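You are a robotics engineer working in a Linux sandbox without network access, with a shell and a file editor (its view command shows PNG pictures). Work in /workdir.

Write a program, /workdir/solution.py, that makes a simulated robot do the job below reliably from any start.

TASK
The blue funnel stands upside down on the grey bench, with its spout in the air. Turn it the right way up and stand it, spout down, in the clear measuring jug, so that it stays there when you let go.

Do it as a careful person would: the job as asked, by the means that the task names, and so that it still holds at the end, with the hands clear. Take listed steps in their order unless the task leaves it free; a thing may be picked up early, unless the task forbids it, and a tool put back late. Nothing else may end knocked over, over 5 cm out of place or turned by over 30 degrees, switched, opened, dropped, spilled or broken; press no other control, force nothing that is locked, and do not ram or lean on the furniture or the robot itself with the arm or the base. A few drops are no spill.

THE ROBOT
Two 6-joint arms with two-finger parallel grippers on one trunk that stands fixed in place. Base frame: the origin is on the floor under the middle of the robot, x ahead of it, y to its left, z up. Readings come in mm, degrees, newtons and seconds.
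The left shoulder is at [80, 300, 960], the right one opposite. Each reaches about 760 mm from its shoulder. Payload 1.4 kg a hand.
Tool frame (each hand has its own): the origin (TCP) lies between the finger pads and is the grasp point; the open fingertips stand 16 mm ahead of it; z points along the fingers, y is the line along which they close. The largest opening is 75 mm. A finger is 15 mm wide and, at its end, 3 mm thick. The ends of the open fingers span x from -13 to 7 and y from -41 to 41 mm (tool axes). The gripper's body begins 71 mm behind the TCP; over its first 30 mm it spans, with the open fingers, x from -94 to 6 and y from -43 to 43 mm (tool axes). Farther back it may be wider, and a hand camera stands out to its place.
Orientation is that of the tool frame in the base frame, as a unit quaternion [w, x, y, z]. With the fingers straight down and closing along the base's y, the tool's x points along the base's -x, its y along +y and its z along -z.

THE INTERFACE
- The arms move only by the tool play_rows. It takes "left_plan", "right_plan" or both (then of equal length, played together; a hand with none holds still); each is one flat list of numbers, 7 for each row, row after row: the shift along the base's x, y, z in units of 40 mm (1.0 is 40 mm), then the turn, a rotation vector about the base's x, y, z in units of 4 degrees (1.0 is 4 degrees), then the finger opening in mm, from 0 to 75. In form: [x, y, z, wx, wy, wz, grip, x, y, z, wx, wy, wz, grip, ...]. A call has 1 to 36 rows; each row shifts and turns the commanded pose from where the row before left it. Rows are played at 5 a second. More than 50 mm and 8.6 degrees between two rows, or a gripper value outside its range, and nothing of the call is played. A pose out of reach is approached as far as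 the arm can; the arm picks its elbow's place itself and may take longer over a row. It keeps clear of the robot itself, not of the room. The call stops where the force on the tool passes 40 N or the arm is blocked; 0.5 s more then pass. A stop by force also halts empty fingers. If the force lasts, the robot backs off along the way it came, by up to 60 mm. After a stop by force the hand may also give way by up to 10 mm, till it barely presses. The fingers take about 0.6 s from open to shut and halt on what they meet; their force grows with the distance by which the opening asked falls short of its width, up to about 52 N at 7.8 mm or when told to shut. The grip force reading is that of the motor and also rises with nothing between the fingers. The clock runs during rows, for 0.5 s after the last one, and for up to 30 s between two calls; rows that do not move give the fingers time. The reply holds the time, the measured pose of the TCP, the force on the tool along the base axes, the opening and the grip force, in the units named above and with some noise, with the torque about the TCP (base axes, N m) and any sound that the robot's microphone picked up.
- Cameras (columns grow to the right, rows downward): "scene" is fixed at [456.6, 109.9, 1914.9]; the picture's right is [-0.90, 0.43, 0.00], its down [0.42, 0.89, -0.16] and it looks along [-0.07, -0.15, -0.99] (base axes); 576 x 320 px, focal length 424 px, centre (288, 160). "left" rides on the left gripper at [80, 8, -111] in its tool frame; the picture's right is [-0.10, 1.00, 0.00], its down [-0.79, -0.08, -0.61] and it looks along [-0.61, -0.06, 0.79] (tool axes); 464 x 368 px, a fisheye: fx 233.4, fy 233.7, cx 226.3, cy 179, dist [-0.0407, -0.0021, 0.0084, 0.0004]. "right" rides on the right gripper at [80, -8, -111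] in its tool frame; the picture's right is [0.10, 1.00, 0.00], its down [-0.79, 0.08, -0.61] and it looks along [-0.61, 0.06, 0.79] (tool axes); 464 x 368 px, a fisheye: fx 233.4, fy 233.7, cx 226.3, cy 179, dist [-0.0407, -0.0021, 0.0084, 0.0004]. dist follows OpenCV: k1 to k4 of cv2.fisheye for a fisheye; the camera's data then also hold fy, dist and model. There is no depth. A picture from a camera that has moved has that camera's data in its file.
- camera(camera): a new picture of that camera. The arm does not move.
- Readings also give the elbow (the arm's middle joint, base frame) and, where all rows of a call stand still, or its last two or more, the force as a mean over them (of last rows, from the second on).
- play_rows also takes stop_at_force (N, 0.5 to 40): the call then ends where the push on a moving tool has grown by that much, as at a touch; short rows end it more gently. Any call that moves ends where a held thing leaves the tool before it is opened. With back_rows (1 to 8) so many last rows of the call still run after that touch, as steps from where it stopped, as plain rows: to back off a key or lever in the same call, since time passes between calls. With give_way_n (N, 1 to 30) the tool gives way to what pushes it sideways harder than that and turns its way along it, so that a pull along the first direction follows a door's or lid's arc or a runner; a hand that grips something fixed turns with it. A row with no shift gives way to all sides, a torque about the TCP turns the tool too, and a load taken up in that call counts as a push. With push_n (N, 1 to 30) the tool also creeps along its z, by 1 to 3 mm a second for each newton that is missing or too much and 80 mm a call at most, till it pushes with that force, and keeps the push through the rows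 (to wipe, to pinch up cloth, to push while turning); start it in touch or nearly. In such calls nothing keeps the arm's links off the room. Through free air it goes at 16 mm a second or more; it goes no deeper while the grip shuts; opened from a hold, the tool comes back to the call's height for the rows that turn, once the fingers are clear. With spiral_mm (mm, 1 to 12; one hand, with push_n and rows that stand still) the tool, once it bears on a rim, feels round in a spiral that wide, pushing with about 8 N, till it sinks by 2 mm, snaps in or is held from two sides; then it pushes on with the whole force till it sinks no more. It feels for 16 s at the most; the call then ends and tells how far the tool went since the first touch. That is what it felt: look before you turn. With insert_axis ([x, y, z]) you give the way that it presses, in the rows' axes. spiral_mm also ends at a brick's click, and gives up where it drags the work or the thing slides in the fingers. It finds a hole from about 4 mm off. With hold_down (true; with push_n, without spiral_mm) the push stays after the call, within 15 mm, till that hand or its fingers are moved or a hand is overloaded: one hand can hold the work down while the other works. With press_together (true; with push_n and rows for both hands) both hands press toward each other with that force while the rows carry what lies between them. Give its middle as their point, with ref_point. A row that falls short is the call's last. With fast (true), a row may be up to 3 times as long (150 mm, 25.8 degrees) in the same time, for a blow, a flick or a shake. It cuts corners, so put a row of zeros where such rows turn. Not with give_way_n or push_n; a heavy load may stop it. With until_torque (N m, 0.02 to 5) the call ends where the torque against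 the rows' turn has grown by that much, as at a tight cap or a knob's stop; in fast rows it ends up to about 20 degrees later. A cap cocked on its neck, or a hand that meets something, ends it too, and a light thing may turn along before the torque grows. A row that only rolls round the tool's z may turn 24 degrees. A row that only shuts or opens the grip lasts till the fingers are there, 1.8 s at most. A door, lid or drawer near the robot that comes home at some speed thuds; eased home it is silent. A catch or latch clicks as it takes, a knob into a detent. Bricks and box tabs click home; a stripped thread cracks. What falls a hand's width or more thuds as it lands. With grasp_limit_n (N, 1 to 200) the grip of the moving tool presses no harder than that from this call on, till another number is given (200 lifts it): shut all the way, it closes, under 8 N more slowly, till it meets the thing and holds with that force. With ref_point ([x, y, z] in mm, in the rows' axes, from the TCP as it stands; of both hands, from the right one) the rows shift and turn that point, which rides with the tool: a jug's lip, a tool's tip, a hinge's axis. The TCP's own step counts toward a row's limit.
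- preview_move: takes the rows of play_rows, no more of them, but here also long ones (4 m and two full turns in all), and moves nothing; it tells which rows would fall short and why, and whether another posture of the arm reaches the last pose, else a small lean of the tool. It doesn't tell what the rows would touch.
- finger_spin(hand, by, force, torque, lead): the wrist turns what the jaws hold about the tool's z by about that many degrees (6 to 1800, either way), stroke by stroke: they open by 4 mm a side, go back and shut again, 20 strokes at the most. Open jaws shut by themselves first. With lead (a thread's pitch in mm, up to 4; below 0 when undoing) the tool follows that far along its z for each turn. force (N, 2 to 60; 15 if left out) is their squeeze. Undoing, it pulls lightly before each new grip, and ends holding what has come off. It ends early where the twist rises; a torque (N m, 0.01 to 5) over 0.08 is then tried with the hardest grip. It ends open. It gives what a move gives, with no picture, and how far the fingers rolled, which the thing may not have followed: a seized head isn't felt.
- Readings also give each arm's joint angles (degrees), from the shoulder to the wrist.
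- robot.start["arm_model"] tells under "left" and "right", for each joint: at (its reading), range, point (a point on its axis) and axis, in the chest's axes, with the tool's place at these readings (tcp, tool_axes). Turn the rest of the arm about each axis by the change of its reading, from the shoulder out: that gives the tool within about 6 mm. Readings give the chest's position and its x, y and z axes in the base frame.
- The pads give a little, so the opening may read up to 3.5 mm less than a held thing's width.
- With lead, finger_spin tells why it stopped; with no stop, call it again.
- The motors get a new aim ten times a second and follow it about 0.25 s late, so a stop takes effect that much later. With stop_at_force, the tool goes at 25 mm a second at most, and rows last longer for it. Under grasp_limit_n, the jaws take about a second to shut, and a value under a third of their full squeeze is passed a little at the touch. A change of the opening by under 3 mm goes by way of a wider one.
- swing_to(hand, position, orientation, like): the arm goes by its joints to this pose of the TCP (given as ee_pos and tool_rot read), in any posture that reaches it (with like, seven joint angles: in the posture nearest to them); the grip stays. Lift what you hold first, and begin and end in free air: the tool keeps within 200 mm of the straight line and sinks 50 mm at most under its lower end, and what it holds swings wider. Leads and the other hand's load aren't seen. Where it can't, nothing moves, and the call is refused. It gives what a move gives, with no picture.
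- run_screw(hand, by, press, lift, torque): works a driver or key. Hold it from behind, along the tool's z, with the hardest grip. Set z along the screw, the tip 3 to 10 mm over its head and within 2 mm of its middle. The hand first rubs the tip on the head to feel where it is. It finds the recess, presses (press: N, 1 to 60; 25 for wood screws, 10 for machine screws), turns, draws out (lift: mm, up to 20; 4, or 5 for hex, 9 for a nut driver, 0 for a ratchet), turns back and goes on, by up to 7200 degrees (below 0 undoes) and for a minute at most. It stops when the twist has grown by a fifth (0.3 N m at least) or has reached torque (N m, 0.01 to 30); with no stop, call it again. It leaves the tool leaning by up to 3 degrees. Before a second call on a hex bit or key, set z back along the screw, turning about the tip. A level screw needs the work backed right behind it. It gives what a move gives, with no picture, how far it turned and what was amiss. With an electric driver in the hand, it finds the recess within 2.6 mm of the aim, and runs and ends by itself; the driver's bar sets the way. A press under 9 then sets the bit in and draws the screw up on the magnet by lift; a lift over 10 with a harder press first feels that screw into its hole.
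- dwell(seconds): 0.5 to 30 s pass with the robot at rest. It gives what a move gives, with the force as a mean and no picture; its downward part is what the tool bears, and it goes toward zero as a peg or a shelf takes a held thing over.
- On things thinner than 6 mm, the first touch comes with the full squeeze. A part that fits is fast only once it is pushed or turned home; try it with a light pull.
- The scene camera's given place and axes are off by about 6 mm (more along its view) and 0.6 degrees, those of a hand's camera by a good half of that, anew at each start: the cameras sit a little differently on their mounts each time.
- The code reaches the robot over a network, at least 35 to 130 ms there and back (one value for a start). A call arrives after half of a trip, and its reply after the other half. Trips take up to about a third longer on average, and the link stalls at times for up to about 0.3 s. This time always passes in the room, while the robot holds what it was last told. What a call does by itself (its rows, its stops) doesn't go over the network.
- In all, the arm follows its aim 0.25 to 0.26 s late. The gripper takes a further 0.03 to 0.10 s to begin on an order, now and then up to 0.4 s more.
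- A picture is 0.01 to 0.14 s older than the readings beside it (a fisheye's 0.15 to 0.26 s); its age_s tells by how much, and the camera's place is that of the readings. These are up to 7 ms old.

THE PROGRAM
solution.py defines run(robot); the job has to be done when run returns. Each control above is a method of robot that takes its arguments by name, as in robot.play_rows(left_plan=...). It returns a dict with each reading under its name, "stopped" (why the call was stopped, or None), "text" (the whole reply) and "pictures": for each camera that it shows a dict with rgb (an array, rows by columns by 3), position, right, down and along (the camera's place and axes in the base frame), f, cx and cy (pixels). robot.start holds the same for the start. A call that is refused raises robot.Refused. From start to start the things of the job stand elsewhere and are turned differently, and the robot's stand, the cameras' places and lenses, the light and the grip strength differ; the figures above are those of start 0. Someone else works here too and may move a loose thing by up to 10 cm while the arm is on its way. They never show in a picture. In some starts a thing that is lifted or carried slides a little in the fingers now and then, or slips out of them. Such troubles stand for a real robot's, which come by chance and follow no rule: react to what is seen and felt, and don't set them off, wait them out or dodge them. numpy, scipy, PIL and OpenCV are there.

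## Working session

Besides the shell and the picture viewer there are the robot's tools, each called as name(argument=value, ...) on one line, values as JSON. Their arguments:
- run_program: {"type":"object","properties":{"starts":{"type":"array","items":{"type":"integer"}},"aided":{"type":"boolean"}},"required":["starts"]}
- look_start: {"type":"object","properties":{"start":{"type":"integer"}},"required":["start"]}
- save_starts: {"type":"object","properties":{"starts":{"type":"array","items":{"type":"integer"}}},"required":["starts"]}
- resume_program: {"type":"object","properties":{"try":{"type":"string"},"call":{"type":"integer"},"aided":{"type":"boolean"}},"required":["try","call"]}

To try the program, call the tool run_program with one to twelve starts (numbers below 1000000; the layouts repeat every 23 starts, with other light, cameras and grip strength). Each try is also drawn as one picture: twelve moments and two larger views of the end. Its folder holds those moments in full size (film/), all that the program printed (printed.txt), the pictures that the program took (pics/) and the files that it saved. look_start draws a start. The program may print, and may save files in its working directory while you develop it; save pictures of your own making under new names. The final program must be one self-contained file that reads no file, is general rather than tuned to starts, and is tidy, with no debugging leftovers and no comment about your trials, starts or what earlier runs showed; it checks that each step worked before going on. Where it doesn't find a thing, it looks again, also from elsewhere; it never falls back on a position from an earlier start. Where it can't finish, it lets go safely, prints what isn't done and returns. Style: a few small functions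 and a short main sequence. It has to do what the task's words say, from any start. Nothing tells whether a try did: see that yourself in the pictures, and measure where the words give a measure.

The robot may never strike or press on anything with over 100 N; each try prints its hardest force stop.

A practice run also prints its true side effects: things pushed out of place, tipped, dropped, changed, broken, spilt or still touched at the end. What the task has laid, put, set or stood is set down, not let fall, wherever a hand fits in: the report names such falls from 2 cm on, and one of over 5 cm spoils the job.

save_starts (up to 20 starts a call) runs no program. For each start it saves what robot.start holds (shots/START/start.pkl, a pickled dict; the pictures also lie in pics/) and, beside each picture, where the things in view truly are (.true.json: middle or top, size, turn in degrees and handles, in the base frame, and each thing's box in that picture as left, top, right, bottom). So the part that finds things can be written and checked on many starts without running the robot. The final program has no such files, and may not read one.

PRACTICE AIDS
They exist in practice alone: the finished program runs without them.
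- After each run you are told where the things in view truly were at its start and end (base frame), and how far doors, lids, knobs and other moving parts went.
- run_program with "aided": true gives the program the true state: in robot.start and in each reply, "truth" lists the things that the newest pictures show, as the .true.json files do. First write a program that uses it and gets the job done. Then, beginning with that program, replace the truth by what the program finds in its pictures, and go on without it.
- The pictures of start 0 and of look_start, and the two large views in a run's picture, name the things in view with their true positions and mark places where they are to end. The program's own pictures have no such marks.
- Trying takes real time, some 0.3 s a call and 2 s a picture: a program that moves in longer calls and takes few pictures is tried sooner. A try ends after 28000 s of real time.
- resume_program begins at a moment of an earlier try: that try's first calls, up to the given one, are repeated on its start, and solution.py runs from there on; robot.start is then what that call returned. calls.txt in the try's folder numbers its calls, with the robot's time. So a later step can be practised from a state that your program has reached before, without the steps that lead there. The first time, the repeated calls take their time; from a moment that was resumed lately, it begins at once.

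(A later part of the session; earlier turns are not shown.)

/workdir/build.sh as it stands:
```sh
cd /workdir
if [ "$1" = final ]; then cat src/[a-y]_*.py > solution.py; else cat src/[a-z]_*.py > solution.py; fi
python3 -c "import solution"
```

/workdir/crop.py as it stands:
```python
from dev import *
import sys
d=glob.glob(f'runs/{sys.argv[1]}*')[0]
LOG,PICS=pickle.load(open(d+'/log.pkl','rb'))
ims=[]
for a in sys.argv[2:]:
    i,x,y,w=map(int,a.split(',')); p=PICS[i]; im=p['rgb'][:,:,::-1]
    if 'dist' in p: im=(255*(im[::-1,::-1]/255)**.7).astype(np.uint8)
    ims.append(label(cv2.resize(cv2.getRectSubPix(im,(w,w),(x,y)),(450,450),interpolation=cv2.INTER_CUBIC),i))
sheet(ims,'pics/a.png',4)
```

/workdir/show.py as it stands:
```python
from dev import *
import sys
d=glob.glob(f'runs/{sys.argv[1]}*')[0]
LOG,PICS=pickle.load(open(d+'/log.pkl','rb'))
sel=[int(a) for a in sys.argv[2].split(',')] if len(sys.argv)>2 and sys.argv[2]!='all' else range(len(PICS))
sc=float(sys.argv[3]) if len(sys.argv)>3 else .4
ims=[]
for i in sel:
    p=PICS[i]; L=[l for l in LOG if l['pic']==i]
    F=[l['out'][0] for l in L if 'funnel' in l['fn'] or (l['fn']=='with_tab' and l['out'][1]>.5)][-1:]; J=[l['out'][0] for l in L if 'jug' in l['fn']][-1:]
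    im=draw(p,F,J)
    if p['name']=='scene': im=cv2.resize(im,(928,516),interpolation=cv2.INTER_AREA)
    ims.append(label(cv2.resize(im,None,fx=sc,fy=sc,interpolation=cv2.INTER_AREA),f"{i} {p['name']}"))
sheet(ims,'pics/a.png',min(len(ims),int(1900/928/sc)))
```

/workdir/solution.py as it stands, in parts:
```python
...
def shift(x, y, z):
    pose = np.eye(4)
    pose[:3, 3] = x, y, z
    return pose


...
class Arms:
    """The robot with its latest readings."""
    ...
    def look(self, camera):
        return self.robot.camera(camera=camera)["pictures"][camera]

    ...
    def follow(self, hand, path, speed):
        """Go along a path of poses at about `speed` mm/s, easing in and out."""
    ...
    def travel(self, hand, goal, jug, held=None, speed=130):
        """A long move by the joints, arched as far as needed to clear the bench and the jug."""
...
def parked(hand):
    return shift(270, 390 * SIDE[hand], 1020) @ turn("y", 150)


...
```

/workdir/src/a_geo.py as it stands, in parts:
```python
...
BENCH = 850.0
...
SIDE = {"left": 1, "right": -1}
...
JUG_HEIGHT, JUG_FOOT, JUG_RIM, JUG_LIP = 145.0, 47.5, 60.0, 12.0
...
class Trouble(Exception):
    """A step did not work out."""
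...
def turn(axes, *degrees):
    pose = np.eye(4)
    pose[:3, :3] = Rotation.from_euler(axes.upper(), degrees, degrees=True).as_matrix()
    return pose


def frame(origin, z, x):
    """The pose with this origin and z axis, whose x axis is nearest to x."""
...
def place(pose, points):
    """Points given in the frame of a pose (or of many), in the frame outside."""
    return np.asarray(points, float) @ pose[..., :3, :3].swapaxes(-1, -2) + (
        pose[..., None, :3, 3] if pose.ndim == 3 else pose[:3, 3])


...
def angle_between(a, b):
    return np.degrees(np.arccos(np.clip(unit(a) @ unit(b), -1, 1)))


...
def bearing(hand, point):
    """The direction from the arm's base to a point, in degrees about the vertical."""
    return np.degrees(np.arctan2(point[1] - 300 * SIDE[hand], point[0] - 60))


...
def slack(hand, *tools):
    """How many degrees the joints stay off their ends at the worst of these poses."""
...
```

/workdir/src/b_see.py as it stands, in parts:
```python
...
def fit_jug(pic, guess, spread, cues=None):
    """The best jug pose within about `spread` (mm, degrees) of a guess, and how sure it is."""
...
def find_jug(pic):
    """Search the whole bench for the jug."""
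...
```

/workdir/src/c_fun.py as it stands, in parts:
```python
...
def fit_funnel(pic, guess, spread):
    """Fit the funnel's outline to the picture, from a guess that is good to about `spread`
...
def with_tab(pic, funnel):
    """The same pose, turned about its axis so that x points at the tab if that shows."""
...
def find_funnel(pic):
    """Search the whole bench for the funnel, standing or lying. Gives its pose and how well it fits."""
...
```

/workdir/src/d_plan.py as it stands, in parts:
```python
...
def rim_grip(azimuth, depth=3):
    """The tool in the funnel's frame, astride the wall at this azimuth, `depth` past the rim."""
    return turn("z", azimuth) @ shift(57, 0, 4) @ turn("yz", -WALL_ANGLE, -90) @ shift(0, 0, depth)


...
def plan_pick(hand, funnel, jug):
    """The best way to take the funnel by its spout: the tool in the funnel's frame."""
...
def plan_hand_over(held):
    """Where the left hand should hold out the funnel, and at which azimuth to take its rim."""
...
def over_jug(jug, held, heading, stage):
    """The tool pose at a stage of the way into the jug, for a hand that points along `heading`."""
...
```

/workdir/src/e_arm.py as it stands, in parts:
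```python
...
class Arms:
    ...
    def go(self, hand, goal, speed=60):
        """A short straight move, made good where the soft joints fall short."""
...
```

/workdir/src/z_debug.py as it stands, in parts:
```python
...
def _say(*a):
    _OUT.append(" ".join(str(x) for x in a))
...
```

```bash
cd /workdir && ls runs runs/007_start0 && cat runs/007_start0/trace.txt && cat runs/007_start0/calls.txt | cut -c1-150 | tail -30
```

```text
runs:
003_start0
004_start0
005_start0
006_start0
007_start0

runs/007_start0:
calls.txt
film
film.png
log.pkl
pics
printed.txt
solution.py
trace.txt
1 t3 left 14 [ 271.   389.4 1020.8] q [-28 -25 116  62  77 -24] F [3 0 1] o 75.0 0.1 
2 t7 right 14 [ 271.3 -390.8 1021.2] q [-28 -25 116  61  76 -25] F [ 2 -2  1] o 75.0 0.0 
3 camera scene pic 0
   find_funnel pic 0 [492.9 164.7 850. ] [  0.   0. 100.] q 97.0 1.1s
   find_jug pic 0 [ 495.2 -133.1  850. ] [  0.   0. 100.] q [80. 34.] 0.3s
   with_tab pic 0 [492.9 164.7 850. ] [  0.   0. 100.] d [0. 0. 0.] [ 0.  0. 40.] q 87.0 0.0s
4 t12 left 15 [ 405.1  193.6 1005.1] q [ 17  -2 105  43  89  -1] F [-3  2 -1] o 75.0 0.0 
5 camera left pic 1
   fit_funnel pic 1 [509.8 158.5 861.4] [ -6.   2. 100.] d [16.9 -6.3 11.5] [-1.4 -3.2 -0.1] q 97.0 0.1s
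   with_tab pic 1 [509.8 158.5 861.4] [ -6.   2. 100.] d [0. 0. 0.] [ 0.3 -0.1 -5. ] q 86.0 0.0s
6 t14 left 9 [472.8 169.  995.3] q [ 18   6 104  26  92   2] F [-2  0  0] o 75.0 0.0 
7 t16 left 4 [472.6 169.3 993.2] q [ 18   6 104  26  92   2] F [-3  1 -1] o 75.0 0.1 
8 camera left pic 2
   fit_funnel pic 2 [508.9 163.6 860.8] [ -6.   2. 100.] d [-1.   5.2 -0.6] [ 0.3 -0.4 -0.7] q 95.0 0.1s
9 t18 left 8 [499.3 165.7 953.1] q [ 17  14 103  20  91   2] F [-5  0  0] o 50.0 0.0 
10 t20 left 4 [504.5 164.7 956. ] q [ 17  14 103  19  91   1] F [-2  1  0] o 50.0 0.0 
11 t22 left 5 [504.6 164.9 956. ] q [ 17  14 103  19  91   0] F [-4  1  1] o 14.5 51.8 
12 t23 left 7 [505.6 164.6 987.2] q [17 14 95 28 91  0] F [-1  0 -3] o 14.5 52.2 
13 t25 left 4 [505.  164.9 995.9] q [17 13 95 28 90  0] F [ 2 -1 -2] o 14.5 51.6 
14 camera left pic 3
   fit_funnel pic 3 [506.6 164.5 899.4] [ -3.   1. 100.] d [-4.5  1.4 -1.7] [ 0.7  2.1 -0.7] q 86.0 0.1s
15 t30 left 24 [ 529.9  165.6 1118.2] q [-3 22 77 38 39 81] F [-2  0  1] o 14.5 51.7 
16 camera left pic 4
   fit_funnel pic 4 [ 523.7   68.4 1115.4] [  3. 100.   6.] d [ 0.7 -1.  -0.1] [1.6 0.5 1.9] q 81.0 0.1s
17 t36 right 26 [ 416.6    8.8 1131.7] q [ 34  -6 118 -18  72   9] F [ 0 -2  2] o 75.0 0.2 
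18 camera right pic 5
   fit_funnel pic 5 [ 535.1   77.7 1103.3] [  2. 100.   6.] d [ 11.4   9.4 -12.2] [0.1 0.6 0.5] q 81.0 0.1s
   with_tab pic 5 [ 535.1   77.7 1103.3] [  2. 100.   6.] d [0. 0. 0.] [0.1 5.  0.3] q 100.0 0.0s
19 t39 right 9 [ 456.2   54.2 1111.4] q [ 36   7 108 -21  73  10] F [-3 -3 -1] o 75.0 0.0 
20 t40 right 4 [ 458.8   55.  1118.3] q [ 36   8 107 -21  73  10] F [-3 -3 -1] o 75.0 0.1 
21 t42 right 4 [ 458.5   55.4 1118.3] q [ 36   8 107 -21  73  10] F [-2 -2 -1] o 75.0 0.1 
22 camera right pic 6
   fit_funnel pic 6 [ 534.6   74.4 1104.8] [  2. 100.   6.] d [-0.5 -3.4  1.6] [-0.1 -0.1  0.2] q 72.0 0.1s
23 t44 right 8 [ 479.7   80.3 1117.4] q [ 37  14  99 -20  74  10] F [-4 -3 -2] o 36.0 0.1 
24 t45 right 4 [ 480.6   81.  1115.6] q [ 37  15  98 -20  74  10] F [-3 -3 -1] o 36.0 0.0 
25 t47 right 5 [ 479.1   82.5 1117.2] q [ 37  15  98 -20  74  10] F [-3 -4  0] o 6.0 52.3 
26 camera right pic 7
   fit_funnel pic 7 [ 528.8   74.1 1114.7] [  6. 100.  -1.] d [-4.4 -2.2  8.6] [-4.9  0.4 -3. ] q 66.0 0.1s
27 camera left pic 8
28 t49 left 5 [ 530.3  166.1 1118.8] q [-3 22 77 37 39 81] F [-1 -1  0] o 60.2 0.0 
29 t52 left 9 [ 501.   219.3 1140.6] q [-11  20  73  53  34  71] F [ 1 -1 -3] o 60.2 0.1 
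30 t53 left 4 [ 496.2  218.2 1152.7] q [-11  18  72  54  33  71] F [3 0 1] o 60.2 0.2 
31 t54 left 4 [ 495.1  218.7 1152.9] q [-11  18  72  54  33  70] F [ 0 -2 -2] o 60.2 0.1 
32 t59 left 23 [ 272.9  391.1 1025.4] q [-29 -25 116  62  75 -26] F [2 0 1] o 60.2 0.0 
33 camera right pic 9
   fit_funnel pic 9 [ 528.3   70.9 1114.3] [13. 99. -3.] d [-0.5 -3.5  0.2] [-1.  -0.3 -4.1] q 74.0 0.1s
34 t65 right 23 [ 424.4 -158.6 1094. ] q [ 32 -19 124  13 101 -75] F [2 2 2] o 5.5 51.5 
35 camera right pic 10
   fit_funnel pic 10 [ 461.  -144.6 1125.3] [ 53.  20. -82.] d [ 0.5  0.3 -1.4] [ 0.2 -0.2 -0.1] q 78.0 0.1s
   fit_jug pic 10 [ 495.3 -128.8  837.2] [  4.   0. 100.] d [  0.    4.2 -12.8] [-0.2  2.  -3.1] q [38. 47.] 0.2s
36 t70 right 20 [ 445.8 -151.9 1027.5] q [ 29  -1 106  35  96 -74] F [-3  0 -3] o 5.5 51.5 
37 t71 right 4 [ 447.6 -150.  1026.2] q [ 29   0 105  36  96 -73] F [-2 -2 -2] o 5.5 52.1 
38 camera right pic 11
   fit_funnel pic 11 [ 492.9 -133.  1038.5] [ 16.   7. -98.] d [-0.2 -0.3  0.1] [-0.  -0.  -0.1] q 77.0 0.1s
   fit_jug pic 11 [ 491.4 -132.9  838. ] [  5.   2. 100.] d [-3.9 -4.1  0.9] [-0.7  0.9  0.6] q [32. 25.] 0.2s
39 t75 right 16 [ 454.3 -147.1 1001.9] q [ 28  17  84  59  93 -73] F [-5 -2 -1] o 5.5 51.5 
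40 t76 right 4 [ 455.  -146.7 1002.2] q [ 28  17  83  60  93 -74] F [-4 -2  1] o 5.5 52.0 
41 t78 right 4 [ 458.2 -145.6 1000.1] q [ 28  17  84  58  93 -74] F [1 0 5] o 5.5 52.1 
42 camera right pic 12
43 t84 left 27 [ 406.4   -2.  1037.1] q [42 21 70 54 91  0] F [-2  6 -2] o 60.0 0.2 
44 camera left pic 13
45 t85 right 5 [ 456.7 -147.9  998.9] q [ 28  17  84  59  93 -74] F [-2 -1  2] o 7.5 1.5 
46 camera right pic 14
47 camera left pic 15
48 t88 right 11 [ 437.2 -156.1 1021.3] q [ 28  16  78  69  93 -74] F [ 0  0 -2] o 7.5 2.0 
49 t90 right 7 [ 437.6 -160.  1027.3] q [ 28  16  78  69  93 -74] F [ 2 -1 -5] o 7.5 1.1 
50 t92 right 6 [ 439.4 -161.9 1033.8] q [ 28  15  78  69  94 -74] F [ 3 -2 -6] o 7.5 1.2 
51 camera right pic 16
52 camera left pic 17
53 t98 right 24 [ 280.  -374.2 1050.6] q [-19 -29 114  60  84 -17] F [2 0 2] o 7.8 2.9 
54 camera scene pic 18
25 47.0 s play_rows
26 47.0 s camera
27 47.2 s camera
28 49.1 s play_rows
29 51.5 s play_rows
30 52.9 s play_rows
31 54.2 s play_rows
32 59.4 s play_rows
33 59.4 s camera
34 64.7 s play_rows
35 64.7 s camera
36 69.6 s play_rows
37 70.9 s play_rows
38 71.0 s camera
39 75.0 s play_rows
40 76.4 s play_rows
41 77.7 s play_rows
42 77.8 s camera
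43 83.8 s play_rows
44 83.9 s camera
45 85.4 s play_rows
46 85.5 s camera
47 85.5 s camera
48 88.3 s play_rows
49 90.2 s play_rows
50 92.0 s play_rows
51 92.0 s camera
52 92.1 s camera
53 97.5 s play_rows
54 97.5 s camera
```

```bash
cd /workdir && python3 show.py 007 11,12,13,14,15,16,17,18 0.5
```

```text
(no output)
```

View /workdir/pics/a.png

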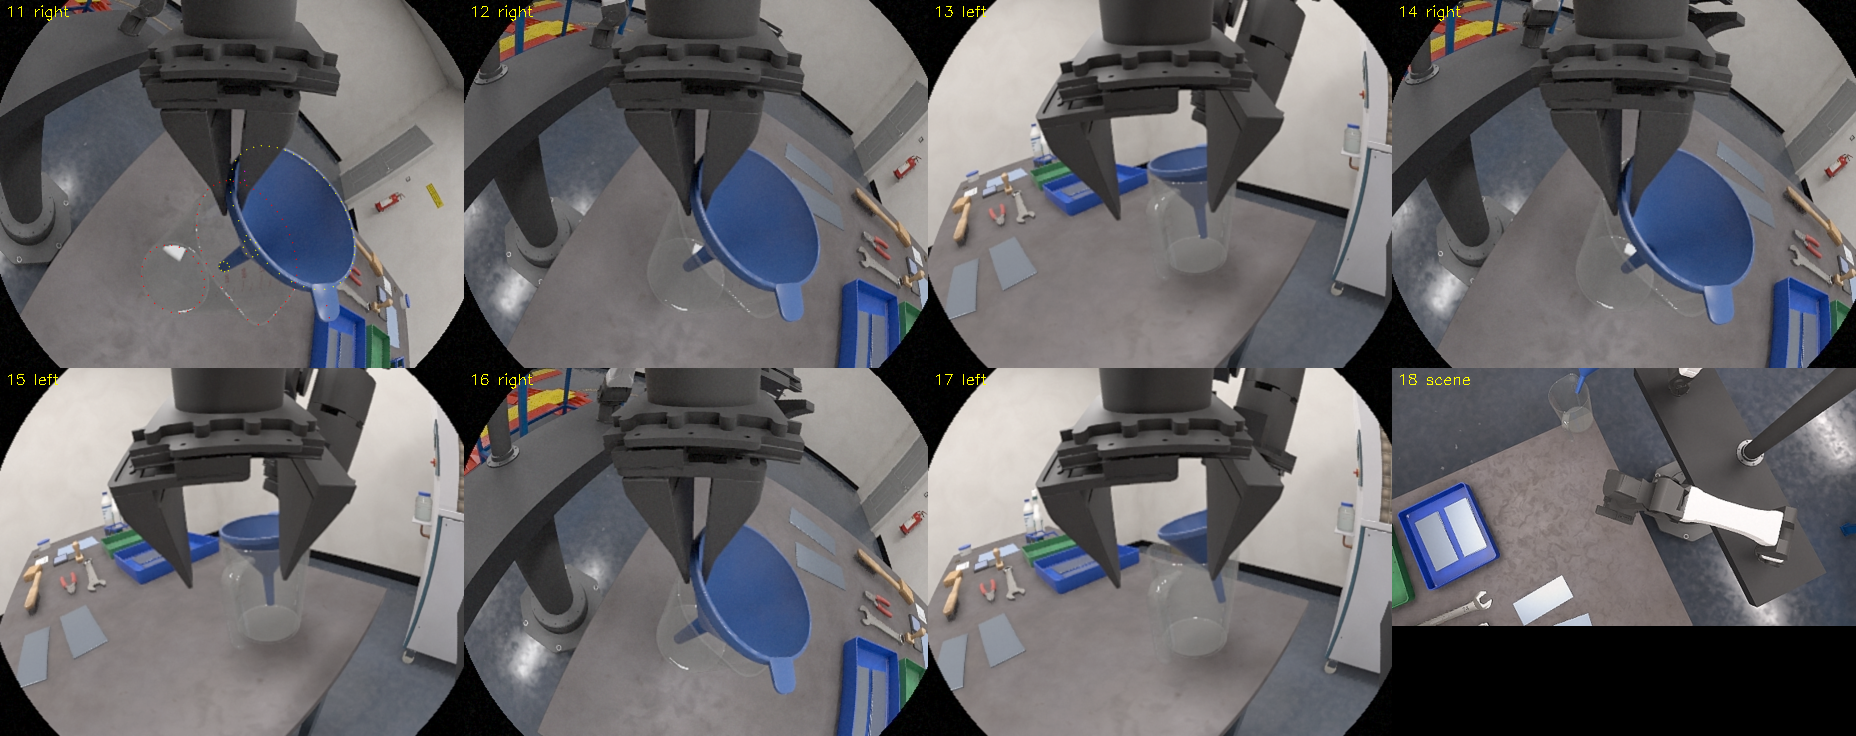

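```bash
cd /workdir && cat src/[a-y]_*.py > solution.py && cat >> solution.py <<'EOF'

def run(robot):
    arms = Arms(robot)
    hand = "right"
    arms.opening["left"] = 60
    arms.opening[hand] = 24
    tool = arms.tool(hand)
    arms.follow(hand, [tool, tool @ shift(0, -7, 0)], 15)
    arms.look(hand); arms.look("left")
    tool = arms.tool(hand)
    arms.follow(hand, [tool, tool @ shift(0, 0, -45)], 30)
    arms.look(hand); arms.look("left")
    arms.travel(hand, parked(hand), shift(495,-133,850))
    arms.look("left")
    arms.look("scene")
EOF
cat src/z_debug.py >> solution.py
```

```text
(no output)
```

resume_program(try="007_start0", call=43, aided=true)

```text
start 0: the program ran to its end; ended at 94 s after 9 calls; force stops 0; side effects: none; picture: runs/008_start0/film.png
truly, at the start (base frame, mm): funnel middle [503.0, 179.0, 912.0], turned 37.0 degrees; measuring jug middle [495.0, -115.0, 922.0], turned 105.0 degrees; steel coupon middle [720.0, 260.0, 851.0], turned 174.0 degrees; steel coupon middle [740.0, 140.0, 851.0], turned -175.0 degrees
truly, at the end (base frame, mm): funnel middle [487.0, -153.0, 943.0], turned -61.0 degrees; measuring jug middle [482.0, -121.0, 922.0], turned 107.0 degrees; steel coupon middle [740.0, 140.0, 851.0], turned -175.0 degrees; steel coupon middle [720.0, 260.0, 851.0], turned 174.0 degrees
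```

```bash
cd /workdir && cat runs/008_start0/trace.txt; python3 show.py 008 all 0.5
```

```text
1 t86 right 6 [ 457.6 -148.4  999.6] q [ 28  18  82  61  93 -75] F [-6 -2  2] o 23.5 0.1 
2 camera right pic 0
3 camera left pic 1
4 t88 right 11 [ 440.5 -156.4 1021.1] q [ 28  18  76  70  93 -74] F [-1 -1 -3] o 23.5 0.1 
5 camera right pic 2
6 camera left pic 3
7 t94 right 24 [ 273.6 -387.4 1029.3] q [-26 -26 115  62  79 -23] F [3 0 1] o 23.5 0.0 
8 camera left pic 4
9 camera scene pic 5
```

View /workdir/pics/a.png

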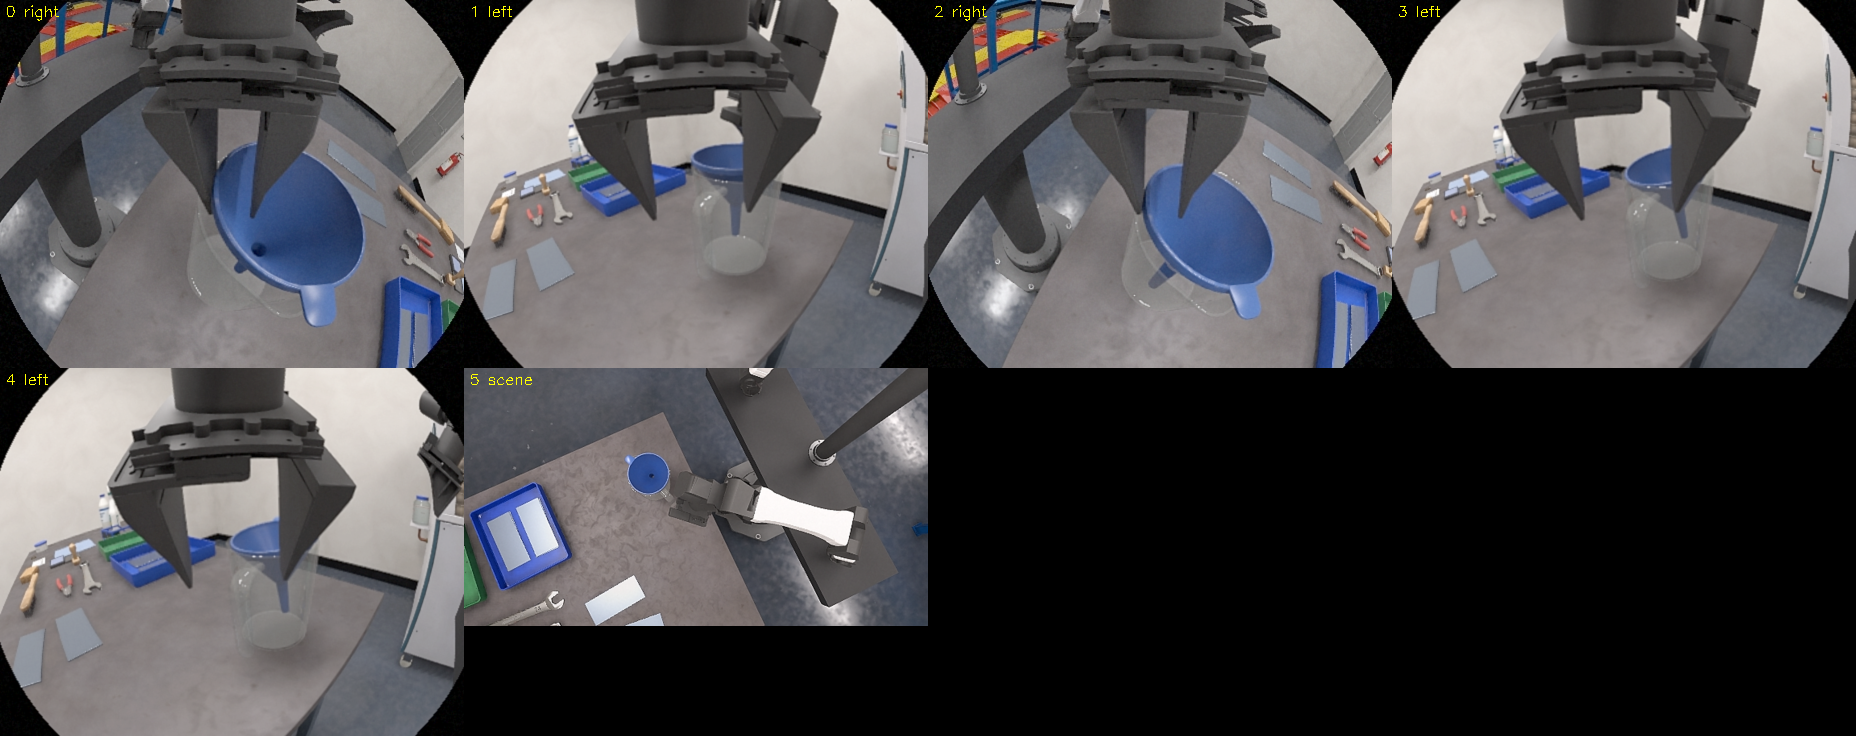

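View /workdir/runs/008_start0/film.png

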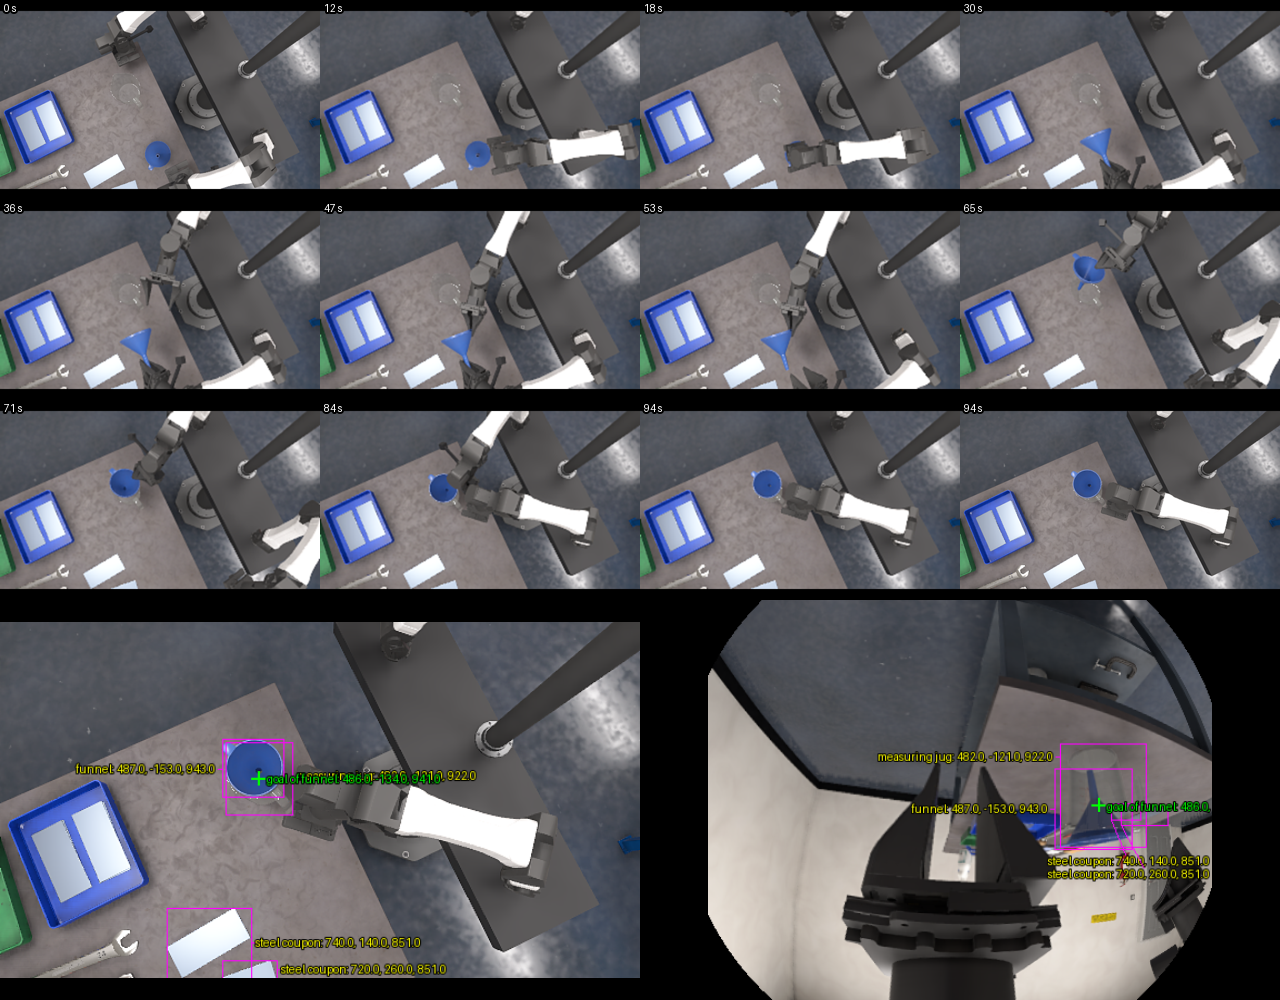

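```bash
cd /workdir && python3 crop.py 007 13,265,195,150 && cp pics/a.png pics/b.png && python3 crop.py 008 1,265,195,150 3,265,195,150 4,265,195,150 0,260,210,200 2,260,210,200 && python3 -c "
import cv2,numpy as np
a=cv2.imread('pics/a.png');b=cv2.imread('pics/b.png')
print(a.shape,b.shape)
a[450:900,450:900]=b[:450,:450]
cv2.imwrite('pics/a.png',a)"
```

```text
(900, 1800, 3) (450, 1800, 3)
```

View /workdir/pics/a.png

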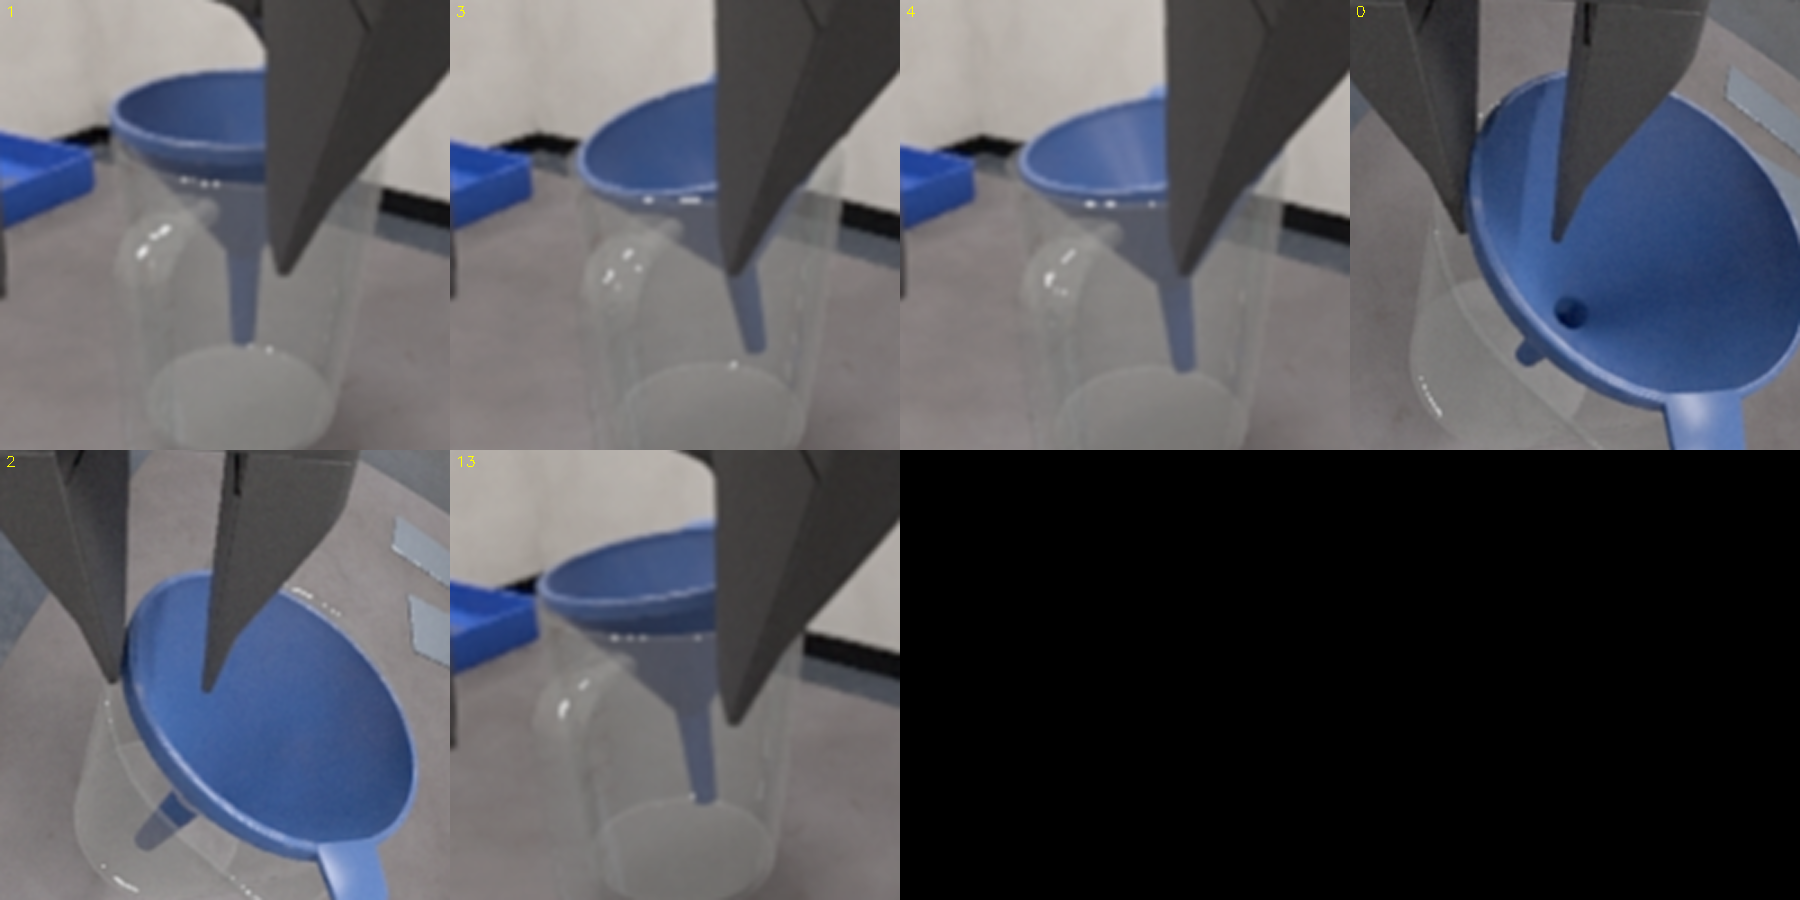

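```bash
cd /workdir && cat > src/f_steps.py <<'EOF'


# --------------------------------------------------------------- the steps

NO_JUG = shift(5000, 0, BENCH)
ROUGH = np.array([25, 25, 25, 4, 4, 4])
FINE = np.array([8, 8, 8, 2, 2, 2])
# On the way into the jug: the funnel's mouth (back toward the hand, above the jug's rim) and its tilt.
HOVER, ENTER = (40, 140, 35), (10, 60, 12)


def parked(hand):
    return shift(270, 390 * SIDE[hand], 1020) @ turn("y", 150)


def see_funnel(arms, hand, guess, spread):
    pic = arms.look(hand)
    funnel, fit = fit_funnel(pic, guess, spread)
    if fit < 0.45:
        funnel, fit = fit_funnel(pic, guess, ROUGH * [1, 1, 1, 3, 3, 3])
    if fit < 0.45:
        raise Trouble(f"the {hand} camera does not show the funnel")
    return funnel, pic


def in_hand(arms, hand, held):
    if arms.reading[hand + "_opening"] < 2:
        raise Trouble(f"the {hand} hand does not hold the funnel")
    funnel, pic = see_funnel(arms, hand, arms.tool(hand) @ held, FINE)
    return np.linalg.inv(arms.tool(hand)) @ funnel, pic


def survey(arms):
    for hand in SIDE:
        arms.travel(hand, parked(hand), NO_JUG)
    pic = arms.look("scene")
    funnel, fit = find_funnel(pic)
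    jug, sure = find_jug(pic)
    return with_tab(pic, funnel)[0], jug


def lookout(hand, point):
    """A tool pose from which the hand's camera sees the things around this point."""
    poses = [shift(*point) @ turn("zy", bearing(hand, point), slope) @ shift(-distance, 0, 0)
             @ turn("y", 110) @ shift(-80, 0, 111) for distance, slope in ((265, 35), (300, 28), (350, 22))]
    return next((pose for pose in poses if slack(hand, pose) > 8), poses[-1])


def pick_by_spout(arms, funnel, jug):
    hand = "left"
    for _ in range(3):
        arms.travel(hand, lookout(hand, place(funnel, [0, 0, 50])), jug)
        pic = arms.look(hand)
        seen, fit = fit_funnel(pic, funnel, ROUGH)
        if fit < 0.6:
            seen = find_funnel(pic)[0]
            seen, fit = fit_funnel(pic, frame(seen[:3, 3], seen[:3, 2], funnel[:3, 0]), ROUGH)
        moved = np.linalg.norm(seen[:3, 3] - funnel[:3, 3])
        funnel = seen
        if moved < 45:
            break
    tabbed, score = with_tab(pic, funnel)
    if score > 0.5:
        funnel = tabbed
    grip = plan_pick(hand, funnel, jug)
    arms.go(hand, funnel @ grip @ shift(0, 0, -50))
    funnel, _ = see_funnel(arms, hand, funnel, FINE)
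    arms.opening[hand] = 50
    arms.go(hand, funnel @ grip)
    arms.grip(hand, 0)
    if arms.reading[hand + "_opening"] < 6:
        raise Trouble("the fingers missed the spout")
    arms.go(hand, shift(0, 0, 40) @ arms.tool(hand))
    return in_hand(arms, hand, np.linalg.inv(grip))[0]


def hand_over(arms, held, jug):
    funnel, azimuth = plan_hand_over(held)
    arms.travel("left", funnel @ np.linalg.inv(held), jug, held)
    funnel = arms.tool("left") @ in_hand(arms, "left", held)[0]
    arms.travel("right", funnel @ rim_grip(azimuth, -80), jug)
    funnel, pic = see_funnel(arms, "right", funnel, ROUGH)
    with_tab(pic, funnel)
    arms.go("right", funnel @ rim_grip(azimuth, -35))
    funnel, pic = see_funnel(arms, "right", funnel, FINE)
    arms.opening["right"] = 36
    arms.go("right", funnel @ rim_grip(azimuth), 40)
    arms.grip("right", 0)
    held, _ = in_hand(arms, "right", np.linalg.inv(rim_grip(azimuth)))
    arms.grip("left", 75)
    arms.follow("left", [arms.tool("left"), arms.tool("left") @ shift(0, 0, -70)], 60)
    arms.travel("left", parked("left"), jug)
    return in_hand(arms, "right", held)[0]


def seat(held, tilt):
    """The last stage: as low as leaves the outer fingertip room to open above the jug's rim."""
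    tool = over_jug(np.eye(4), held, 0, (0, 0, tilt))
    return 0, JUG_HEIGHT + 5 - place(tool, [[x, 6, 16] for x in (-13, 7)])[:, 2].min(), tilt


def plan_seating(hand, held, jug):
    straight = bearing(hand, jug[:3, 3])

    def merit(way):
        heading, stages = way
        reach = slack(hand, *(over_jug(jug, held, heading, stage) for stage in stages))
        return min(reach, 10) - 0.05 * abs(heading - straight) - 0.2 * stages[-1][2]

    return max(((straight + aside, (HOVER, (*ENTER[:2], max(ENTER[2], tilt + 6)), seat(held, tilt)))
                for aside in range(-40, 41, 10) for tilt in (-4, 2, 8, 14, 20)), key=merit)


def set_into_jug(arms, held, jug):
    hand = "right"
    heading, stages = plan_seating(hand, held, jug)
    arms.travel(hand, over_jug(jug, held, heading, HOVER), jug, held)
    for k, spread in ((1, [15, 15, 12, 3, 3, 6]), (2, [4, 4, 4, 1, 1, 2])):
        held, pic = in_hand(arms, hand, held)
        jug, sure = fit_jug(pic, jug, np.array(spread))
        if sure[0] < 0.15:
            raise Trouble("jug not seen")
        heading, stages = plan_seating(hand, held, jug)
        arms.go(hand, over_jug(jug, held, heading, stages[k]), 40)
    _say("stages", stages, "tool in funnel", np.linalg.inv(held)[:3, 3])
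    held, pic = in_hand(arms, hand, held)
    jug, sure = fit_jug(pic, jug, np.array(spread))
    funnel = arms.tool(hand) @ held
    _say("before", (np.linalg.inv(jug) @ funnel)[:3, 3], angle_between(jug[:3, 2], -funnel[:3, 2]))
    arms.grip(hand, 30)
    arms.look(hand)
    arms.follow(hand, [arms.tool(hand), arms.tool(hand) @ shift(0, 0, -55)], 40)
    funnel, pic = see_funnel(arms, hand, jug @ shift(0, 0, 153) @ turn("y", 180), np.array([8, 8, 8, 6, 6, 6]))
    _say("after", (np.linalg.inv(jug) @ funnel)[:3, 3], angle_between(jug[:3, 2], -funnel[:3, 2]))
    arms.travel(hand, parked(hand), jug)
    fit_funnel(arms.look("scene"), funnel, ROUGH)


def run(robot):
    arms = Arms(robot)
    funnel, jug = survey(arms)
    held = pick_by_spout(arms, funnel, jug)
    held = hand_over(arms, held, jug)
    set_into_jug(arms, held, jug)
EOF
sh build.sh
```

```text
(no output)
```

run_program(starts=[0,1,2,3,4,5], aided=true)

```text
start 0: the program ran to its end; ended at 91 s after 49 calls; force stops 0; side effects: none; picture: runs/009_start0/film.png
truly, at the start (base frame, mm): funnel middle [503.0, 179.0, 912.0], turned 37.0 degrees; measuring jug middle [495.0, -115.0, 922.0], turned 105.0 degrees; steel coupon middle [720.0, 260.0, 851.0], turned 174.0 degrees; steel coupon middle [740.0, 140.0, 851.0], turned -175.0 degrees
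truly, at the end (base frame, mm): funnel middle [472.0, -151.0, 939.0], turned -81.0 degrees; measuring jug middle [487.0, -119.0, 922.0], turned 105.0 degrees

start 1: the program ran to its end; ended at 87 s after 47 calls; force stops 0; side effects: none; picture: runs/009_start1/film.png
truly, at the start (base frame, mm): funnel middle [477.0, 156.0, 912.0], turned -135.0 degrees; measuring jug middle [698.0, -158.0, 922.0], turned 52.0 degrees; steel coupon middle [770.0, 160.0, 851.0], turned 174.0 degrees; safety drawer middle [758.0, 122.0, 734.0], slid to 0.0 (shut 0.0, open 400.0)
truly, at the end (base frame, mm): funnel middle [683.0, -162.0, 942.0], turned 95.0 degrees; measuring jug middle [698.0, -158.0, 922.0], turned 52.0 degrees
truly, parts that move: safety drawer slides from 0 (shut) to 400 (open) mm: 0 at the start, 0 to 0 on the way, 0 at the end

start 2: the program ran to its end; ended at 88 s after 45 calls; force stops 0; side effects: none; picture: runs/009_start2/film.png
truly, at the start (base frame, mm): funnel middle [506.0, 248.0, 912.0], turned -86.0 degrees; measuring jug middle [444.0, -25.0, 922.0], turned -145.0 degrees; steel coupon middle [720.0, 260.0, 851.0], turned 174.0 degrees; safety drawer middle [708.0, 222.0, 734.0], slid to 0.0 (shut 0.0, open 400.0); steel coupon middle [740.0, 140.0, 851.0], turned -175.0 degrees
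truly, at the end (base frame, mm): funnel middle [453.0, -14.0, 941.0], turned 87.0 degrees; measuring jug middle [444.0, -25.0, 922.0], turned -145.0 degrees
truly, parts that move: safety drawer slides from 0 (shut) to 400 (open) mm: 0 at the start, 0 to 0 on the way, 0 at the end

start 3: the program ran to its end; ended at 83 s after 44 calls; force stops 0; side effects: none; picture: runs/009_start3/film.png
truly, at the start (base frame, mm): funnel middle [639.0, 123.0, 912.0], turned -143.0 degrees; measuring jug middle [633.0, -128.0, 922.0], turned -67.0 degrees; steel coupon middle [820.0, 210.0, 851.0], turned 174.0 degrees
truly, at the end (base frame, mm): funnel middle [594.0, -117.0, 939.0], turned 122.0 degrees; measuring jug middle [625.0, -132.0, 922.0], turned -69.0 degrees; steel coupon middle [840.0, 90.0, 851.0], turned -175.0 degrees
truly, parts that move: safety drawer slides from 0 (shut) to 400 (open) mm: 0 at the start, 0 to 0 on the way, 0 at the end
Traceback (most recent call last):
  File "solution.py", line 746, in run
    _run(_Robot(robot))
    ~~~~^^^^^^^^^^^^^^^
  File "solution.py", line 698, in run
    set_into_jug(arms, held, jug)
    ~~~~~~~~~~~~^^^^^^^^^^^^^^^^^
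  File "solution.py", line 689, in set_into_jug
    arms.travel(hand, parked(hand), jug)
    ~~~~~~~~~~~^^^^^^^^^^^^^^^^^^^^^^^^^
  File "solution.py", line 552, in travel
    raise Trouble(f"the {hand} hand cannot reach there")
<run_path>.Trouble: the right hand cannot reach there

start 4: the program ran to its end; ended at 86 s after 45 calls; force stops 0; side effects: none; picture: runs/009_start4/film.png
truly, at the start (base frame, mm): funnel middle [501.0, 182.0, 912.0], turned 86.0 degrees; measuring jug middle [513.0, -194.0, 922.0], turned -155.0 degrees; steel coupon middle [770.0, 160.0, 851.0], turned 174.0 degrees; safety drawer middle [758.0, 122.0, 734.0], slid to 0.0 (shut 0.0, open 400.0)
truly, at the end (base frame, mm): funnel middle [517.0, -203.0, 943.0], turned -100.0 degrees; measuring jug middle [513.0, -194.0, 922.0], turned -155.0 degrees
truly, parts that move: safety drawer slides from 0 (shut) to 400 (open) mm: 0 at the start, 0 to 0 on the way, 0 at the end

start 5: the program ran to its end; ended at 88 s after 46 calls; force stops 0; side effects: none; picture: runs/009_start5/film.png
truly, at the start (base frame, mm): funnel middle [482.0, 192.0, 912.0], turned -69.0 degrees; measuring jug middle [586.0, -126.0, 922.0], turned -153.0 degrees; steel coupon middle [770.0, 210.0, 851.0], turned 174.0 degrees; steel coupon middle [790.0, 90.0, 851.0], turned -175.0 degrees
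truly, at the end (base frame, mm): funnel middle [604.0, -116.0, 942.0], turned 50.0 degrees; measuring jug middle [586.0, -126.0, 922.0], turned -153.0 degrees
```

```bash
cd /workdir && for s in 0 1 2 3 4 5; do echo == $s; grep -A9 stages runs/009_start$s/trace.txt | cut -c1-170; done; cat runs/009_start0/printed.txt; ls runs/009_start0/film
```

```text
== 0
stages ((40, 140, 35), (10, 60, 12), (0, np.float64(23.29383646418131), -4)) tool in funnel [ 7.7 49.2  4.3]
43 camera right pic 12
   fit_funnel pic 12 [ 498.5 -132.4 1006.2] [-12.  -4. -99.] d [-0.6 -0.4  1.2] [ 0.2 -0.4 -0. ] q 74.0 0.1s
   fit_jug pic 12 [ 490.2 -137.1  848.8] [  4.   1. 100.] d [-0.2 -3.4  9.4] [ 0.5 -0.9  1.9] q [21. 18.] 0.2s
before [  3.   -3.5 157.6] 4.934270992160695
44 t83 right 5 [ 456.6 -148.  1008.1] q [ 28  15  85  57  92 -74] F [2 2 2] o 29.8 0.1 
45 camera right pic 13
46 t85 right 10 [ 435.3 -158.1 1050.9] q [ 28  13  77  69  92 -74] F [ 1 -1 -2] o 29.8 0.1 
47 camera right pic 14
   fit_funnel pic 14 [ 485.8 -137.3  987.3] [-34.  -7. -94.] d [-10.   -1.1 -14.4] [-3.7 17.8  1.6] q 78.0 0.1s
== 1
stages ((40, 140, 35), (10, 60, 14), (0, np.float64(37.325079891491384), 8)) tool in funnel [-17.2 -51.6   7.4]
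41 camera right pic 12
   fit_funnel pic 12 [ 690.9 -163.3 1034.6] [ 12.   5. -99.] d [ 0.4 -0.4 -0. ] [ 0.1 -0.1  0.5] q 75.0 0.1s
   fit_jug pic 12 [ 689.6 -163.6  855.4] [  0.  -1. 100.] d [-0.1 -0.6 -0.7] [ 0.3  0.2 -0.2] q [29. 21.] 0.2s
before [  1.5   0.5 179.1] 7.780329351400629
42 t79 right 5 [ 641.9 -183.2 1026.1] q [ 14  51  30  65  83 -85] F [-5 -2 -2] o 29.6 0.3 
43 camera right pic 13
44 t82 right 10 [ 615.5 -194.2 1060.5] q [ 13  45  31  70  83 -86] F [ 0  0 -2] o 29.6 0.0 
45 camera right pic 14
   fit_funnel pic 14 [ 690.9 -165.8 1008.5] [  -4.    3. -100.] d [ 0.7 -1.1  0. ] [1.1 2.1 1.7] q 83.0 0.1s
== 2
stages ((40, 140, 35), (10, 60, 12), (0, np.float64(23.903290127944828), -4)) tool in funnel [-39.2 -30.4   4.7]
39 camera right pic 11
   fit_funnel pic 11 [ 454.6   -8.8 1023.8] [  -4.   -9. -100.] d [ 0.1 -0.4  1.5] [-0.   0.2  0.5] q 70.0 0.1s
   fit_jug pic 11 [459.5 -16.7 855.7] [ -4.   4. 100.] d [0.1 0.4 1. ] [ 0.5 -0.7 -5.8] q [32. 13.] 0.2s
before [ -1.2   0.6 168.3] 5.034122645781596
40 t79 right 5 [ 414.   -37.3 1021.6] q [ 45  19  78  59  98 -67] F [-4 -2 -1] o 29.6 0.0 
41 camera right pic 12
42 t82 right 10 [ 395.9  -45.6 1063.2] q [ 46  18  70  70  98 -67] F [ 1  0 -3] o 29.6 0.1 
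43 camera right pic 13
   fit_funnel pic 13 [ 455.1   -9.  1005.6] [ -1. -12. -99.] d [ 1.3  0.9 -2.9] [-4.2  2.4  0. ] q 86.0 0.1s
== 3
stages ((40, 140, 35), (10, 60, 12), (0, np.float64(27.78104534339292), -4)) tool in funnel [ 13.  -52.3   9. ]
40 camera right pic 11
   fit_funnel pic 11 [ 630.4 -120.9 1010.6] [-12.  -3. -99.] d [-0.1 -0.7  1.1] [-0.1 -0.2  0.1] q 79.0 0.1s
   fit_jug pic 11 [ 626.  -121.6  843.7] [  4.   1. 100.] d [ 1.5 -1.8 -2.1] [-0.4 -0.1 -0.1] q [32. 21.] 0.2s
before [  0.5  -2.3 166.9] 4.833814025660472
41 t80 right 5 [ 579.1 -135.8 1010.9] q [ 22  48  34  73  90 -77] F [-1  0  0] o 30.0 0.1 
42 camera right pic 12
43 t83 right 10 [ 558.4 -145.6 1064.9] q [ 22  50  16  88  90 -77] F [-2 -1  0] o 30.0 0.0 
44 camera right pic 13
   fit_funnel pic 13 [ 620.  -123.   992.3] [-31.  -9. -95.] d [-11.9  -3.   -4.3] [-4.6 16.   0.3] q 79.0 0.1s
== 4
stages ((40, 140, 35), (10, 60, 12), (0, np.float64(23.90214342038223), -4)) tool in funnel [19.6 47.7  5. ]
39 camera right pic 12
   fit_funnel pic 12 [ 527.  -190.7 1024.2] [  -6.   -6. -100.] d [-0.1 -0.2  0.7] [ 0.  -0.  -0.3] q 74.0 0.1s
   fit_jug pic 12 [ 527.3 -197.8  854.5] [  0.   5. 100.] d [-0.1  0.5  1.5] [-0.   0.  -0.7] q [28. 15.] 0.2s
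before [  0.6   0.6 169.9] 3.5325513212770647
40 t78 right 5 [ 476.6 -201.6 1022.4] q [ 20  15  83  59  94 -78] F [-4 -2 -2] o 30.0 0.1 
41 camera right pic 13
42 t81 right 10 [ 458.2 -205.4 1066.5] q [ 21  13  74  70  94 -77] F [ 0  0 -2] o 30.0 0.0 
43 camera right pic 14
   fit_funnel pic 14 [ 527.4 -190.  1004.3] [ -8.  -9. -99.] d [ 0.1  0.6 -3. ] [-2.2  4.3  0.3] q 83.0 0.1s
== 5
stages ((40, 140, 35), (10, 60, 12), (0, np.float64(25.740678498042513), -4)) tool in funnel [-44.4 -23.8   6.7]
40 camera right pic 11
   fit_funnel pic 11 [ 597.5 -128.1 1029.6] [  -6.   -4. -100.] d [-0.9 -0.5  1.4] [ 0.  -0.2 -0.3] q 75.0 0.1s
   fit_jug pic 11 [ 599.4 -130.9  859.1] [ -1.   2. 100.] d [-0.5 -1.1  1.2] [-0.4 -0.2  2.2] q [29. 14.] 0.2s
before [  0.5   1.1 170.6] 4.339344398293132
41 t80 right 5 [ 549.6 -142.  1025.5] q [ 23  36  50  69  90 -82] F [ 0 -1  0] o 29.6 0.1 
42 camera right pic 12
43 t82 right 10 [ 530.7 -151.6 1074.3] q [ 22  36  39  80  90 -82] F [-5 -1 -3] o 29.6 0.0 
44 camera right pic 13
   fit_funnel pic 13 [ 601.  -128.  1007.8] [   1.   -5. -100.] d [ 3.4 -0.6 -4.2] [-1.8  0.2 -1.2] q 84.0 0.1s
00_0s.png
01_7s.png
02_12s.png
03_25s.png
04_36s.png
05_47s.png
06_52s.png
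07_68s.png
08_74s.png
09_85s.png
10_91s.png
11_91s.png
```

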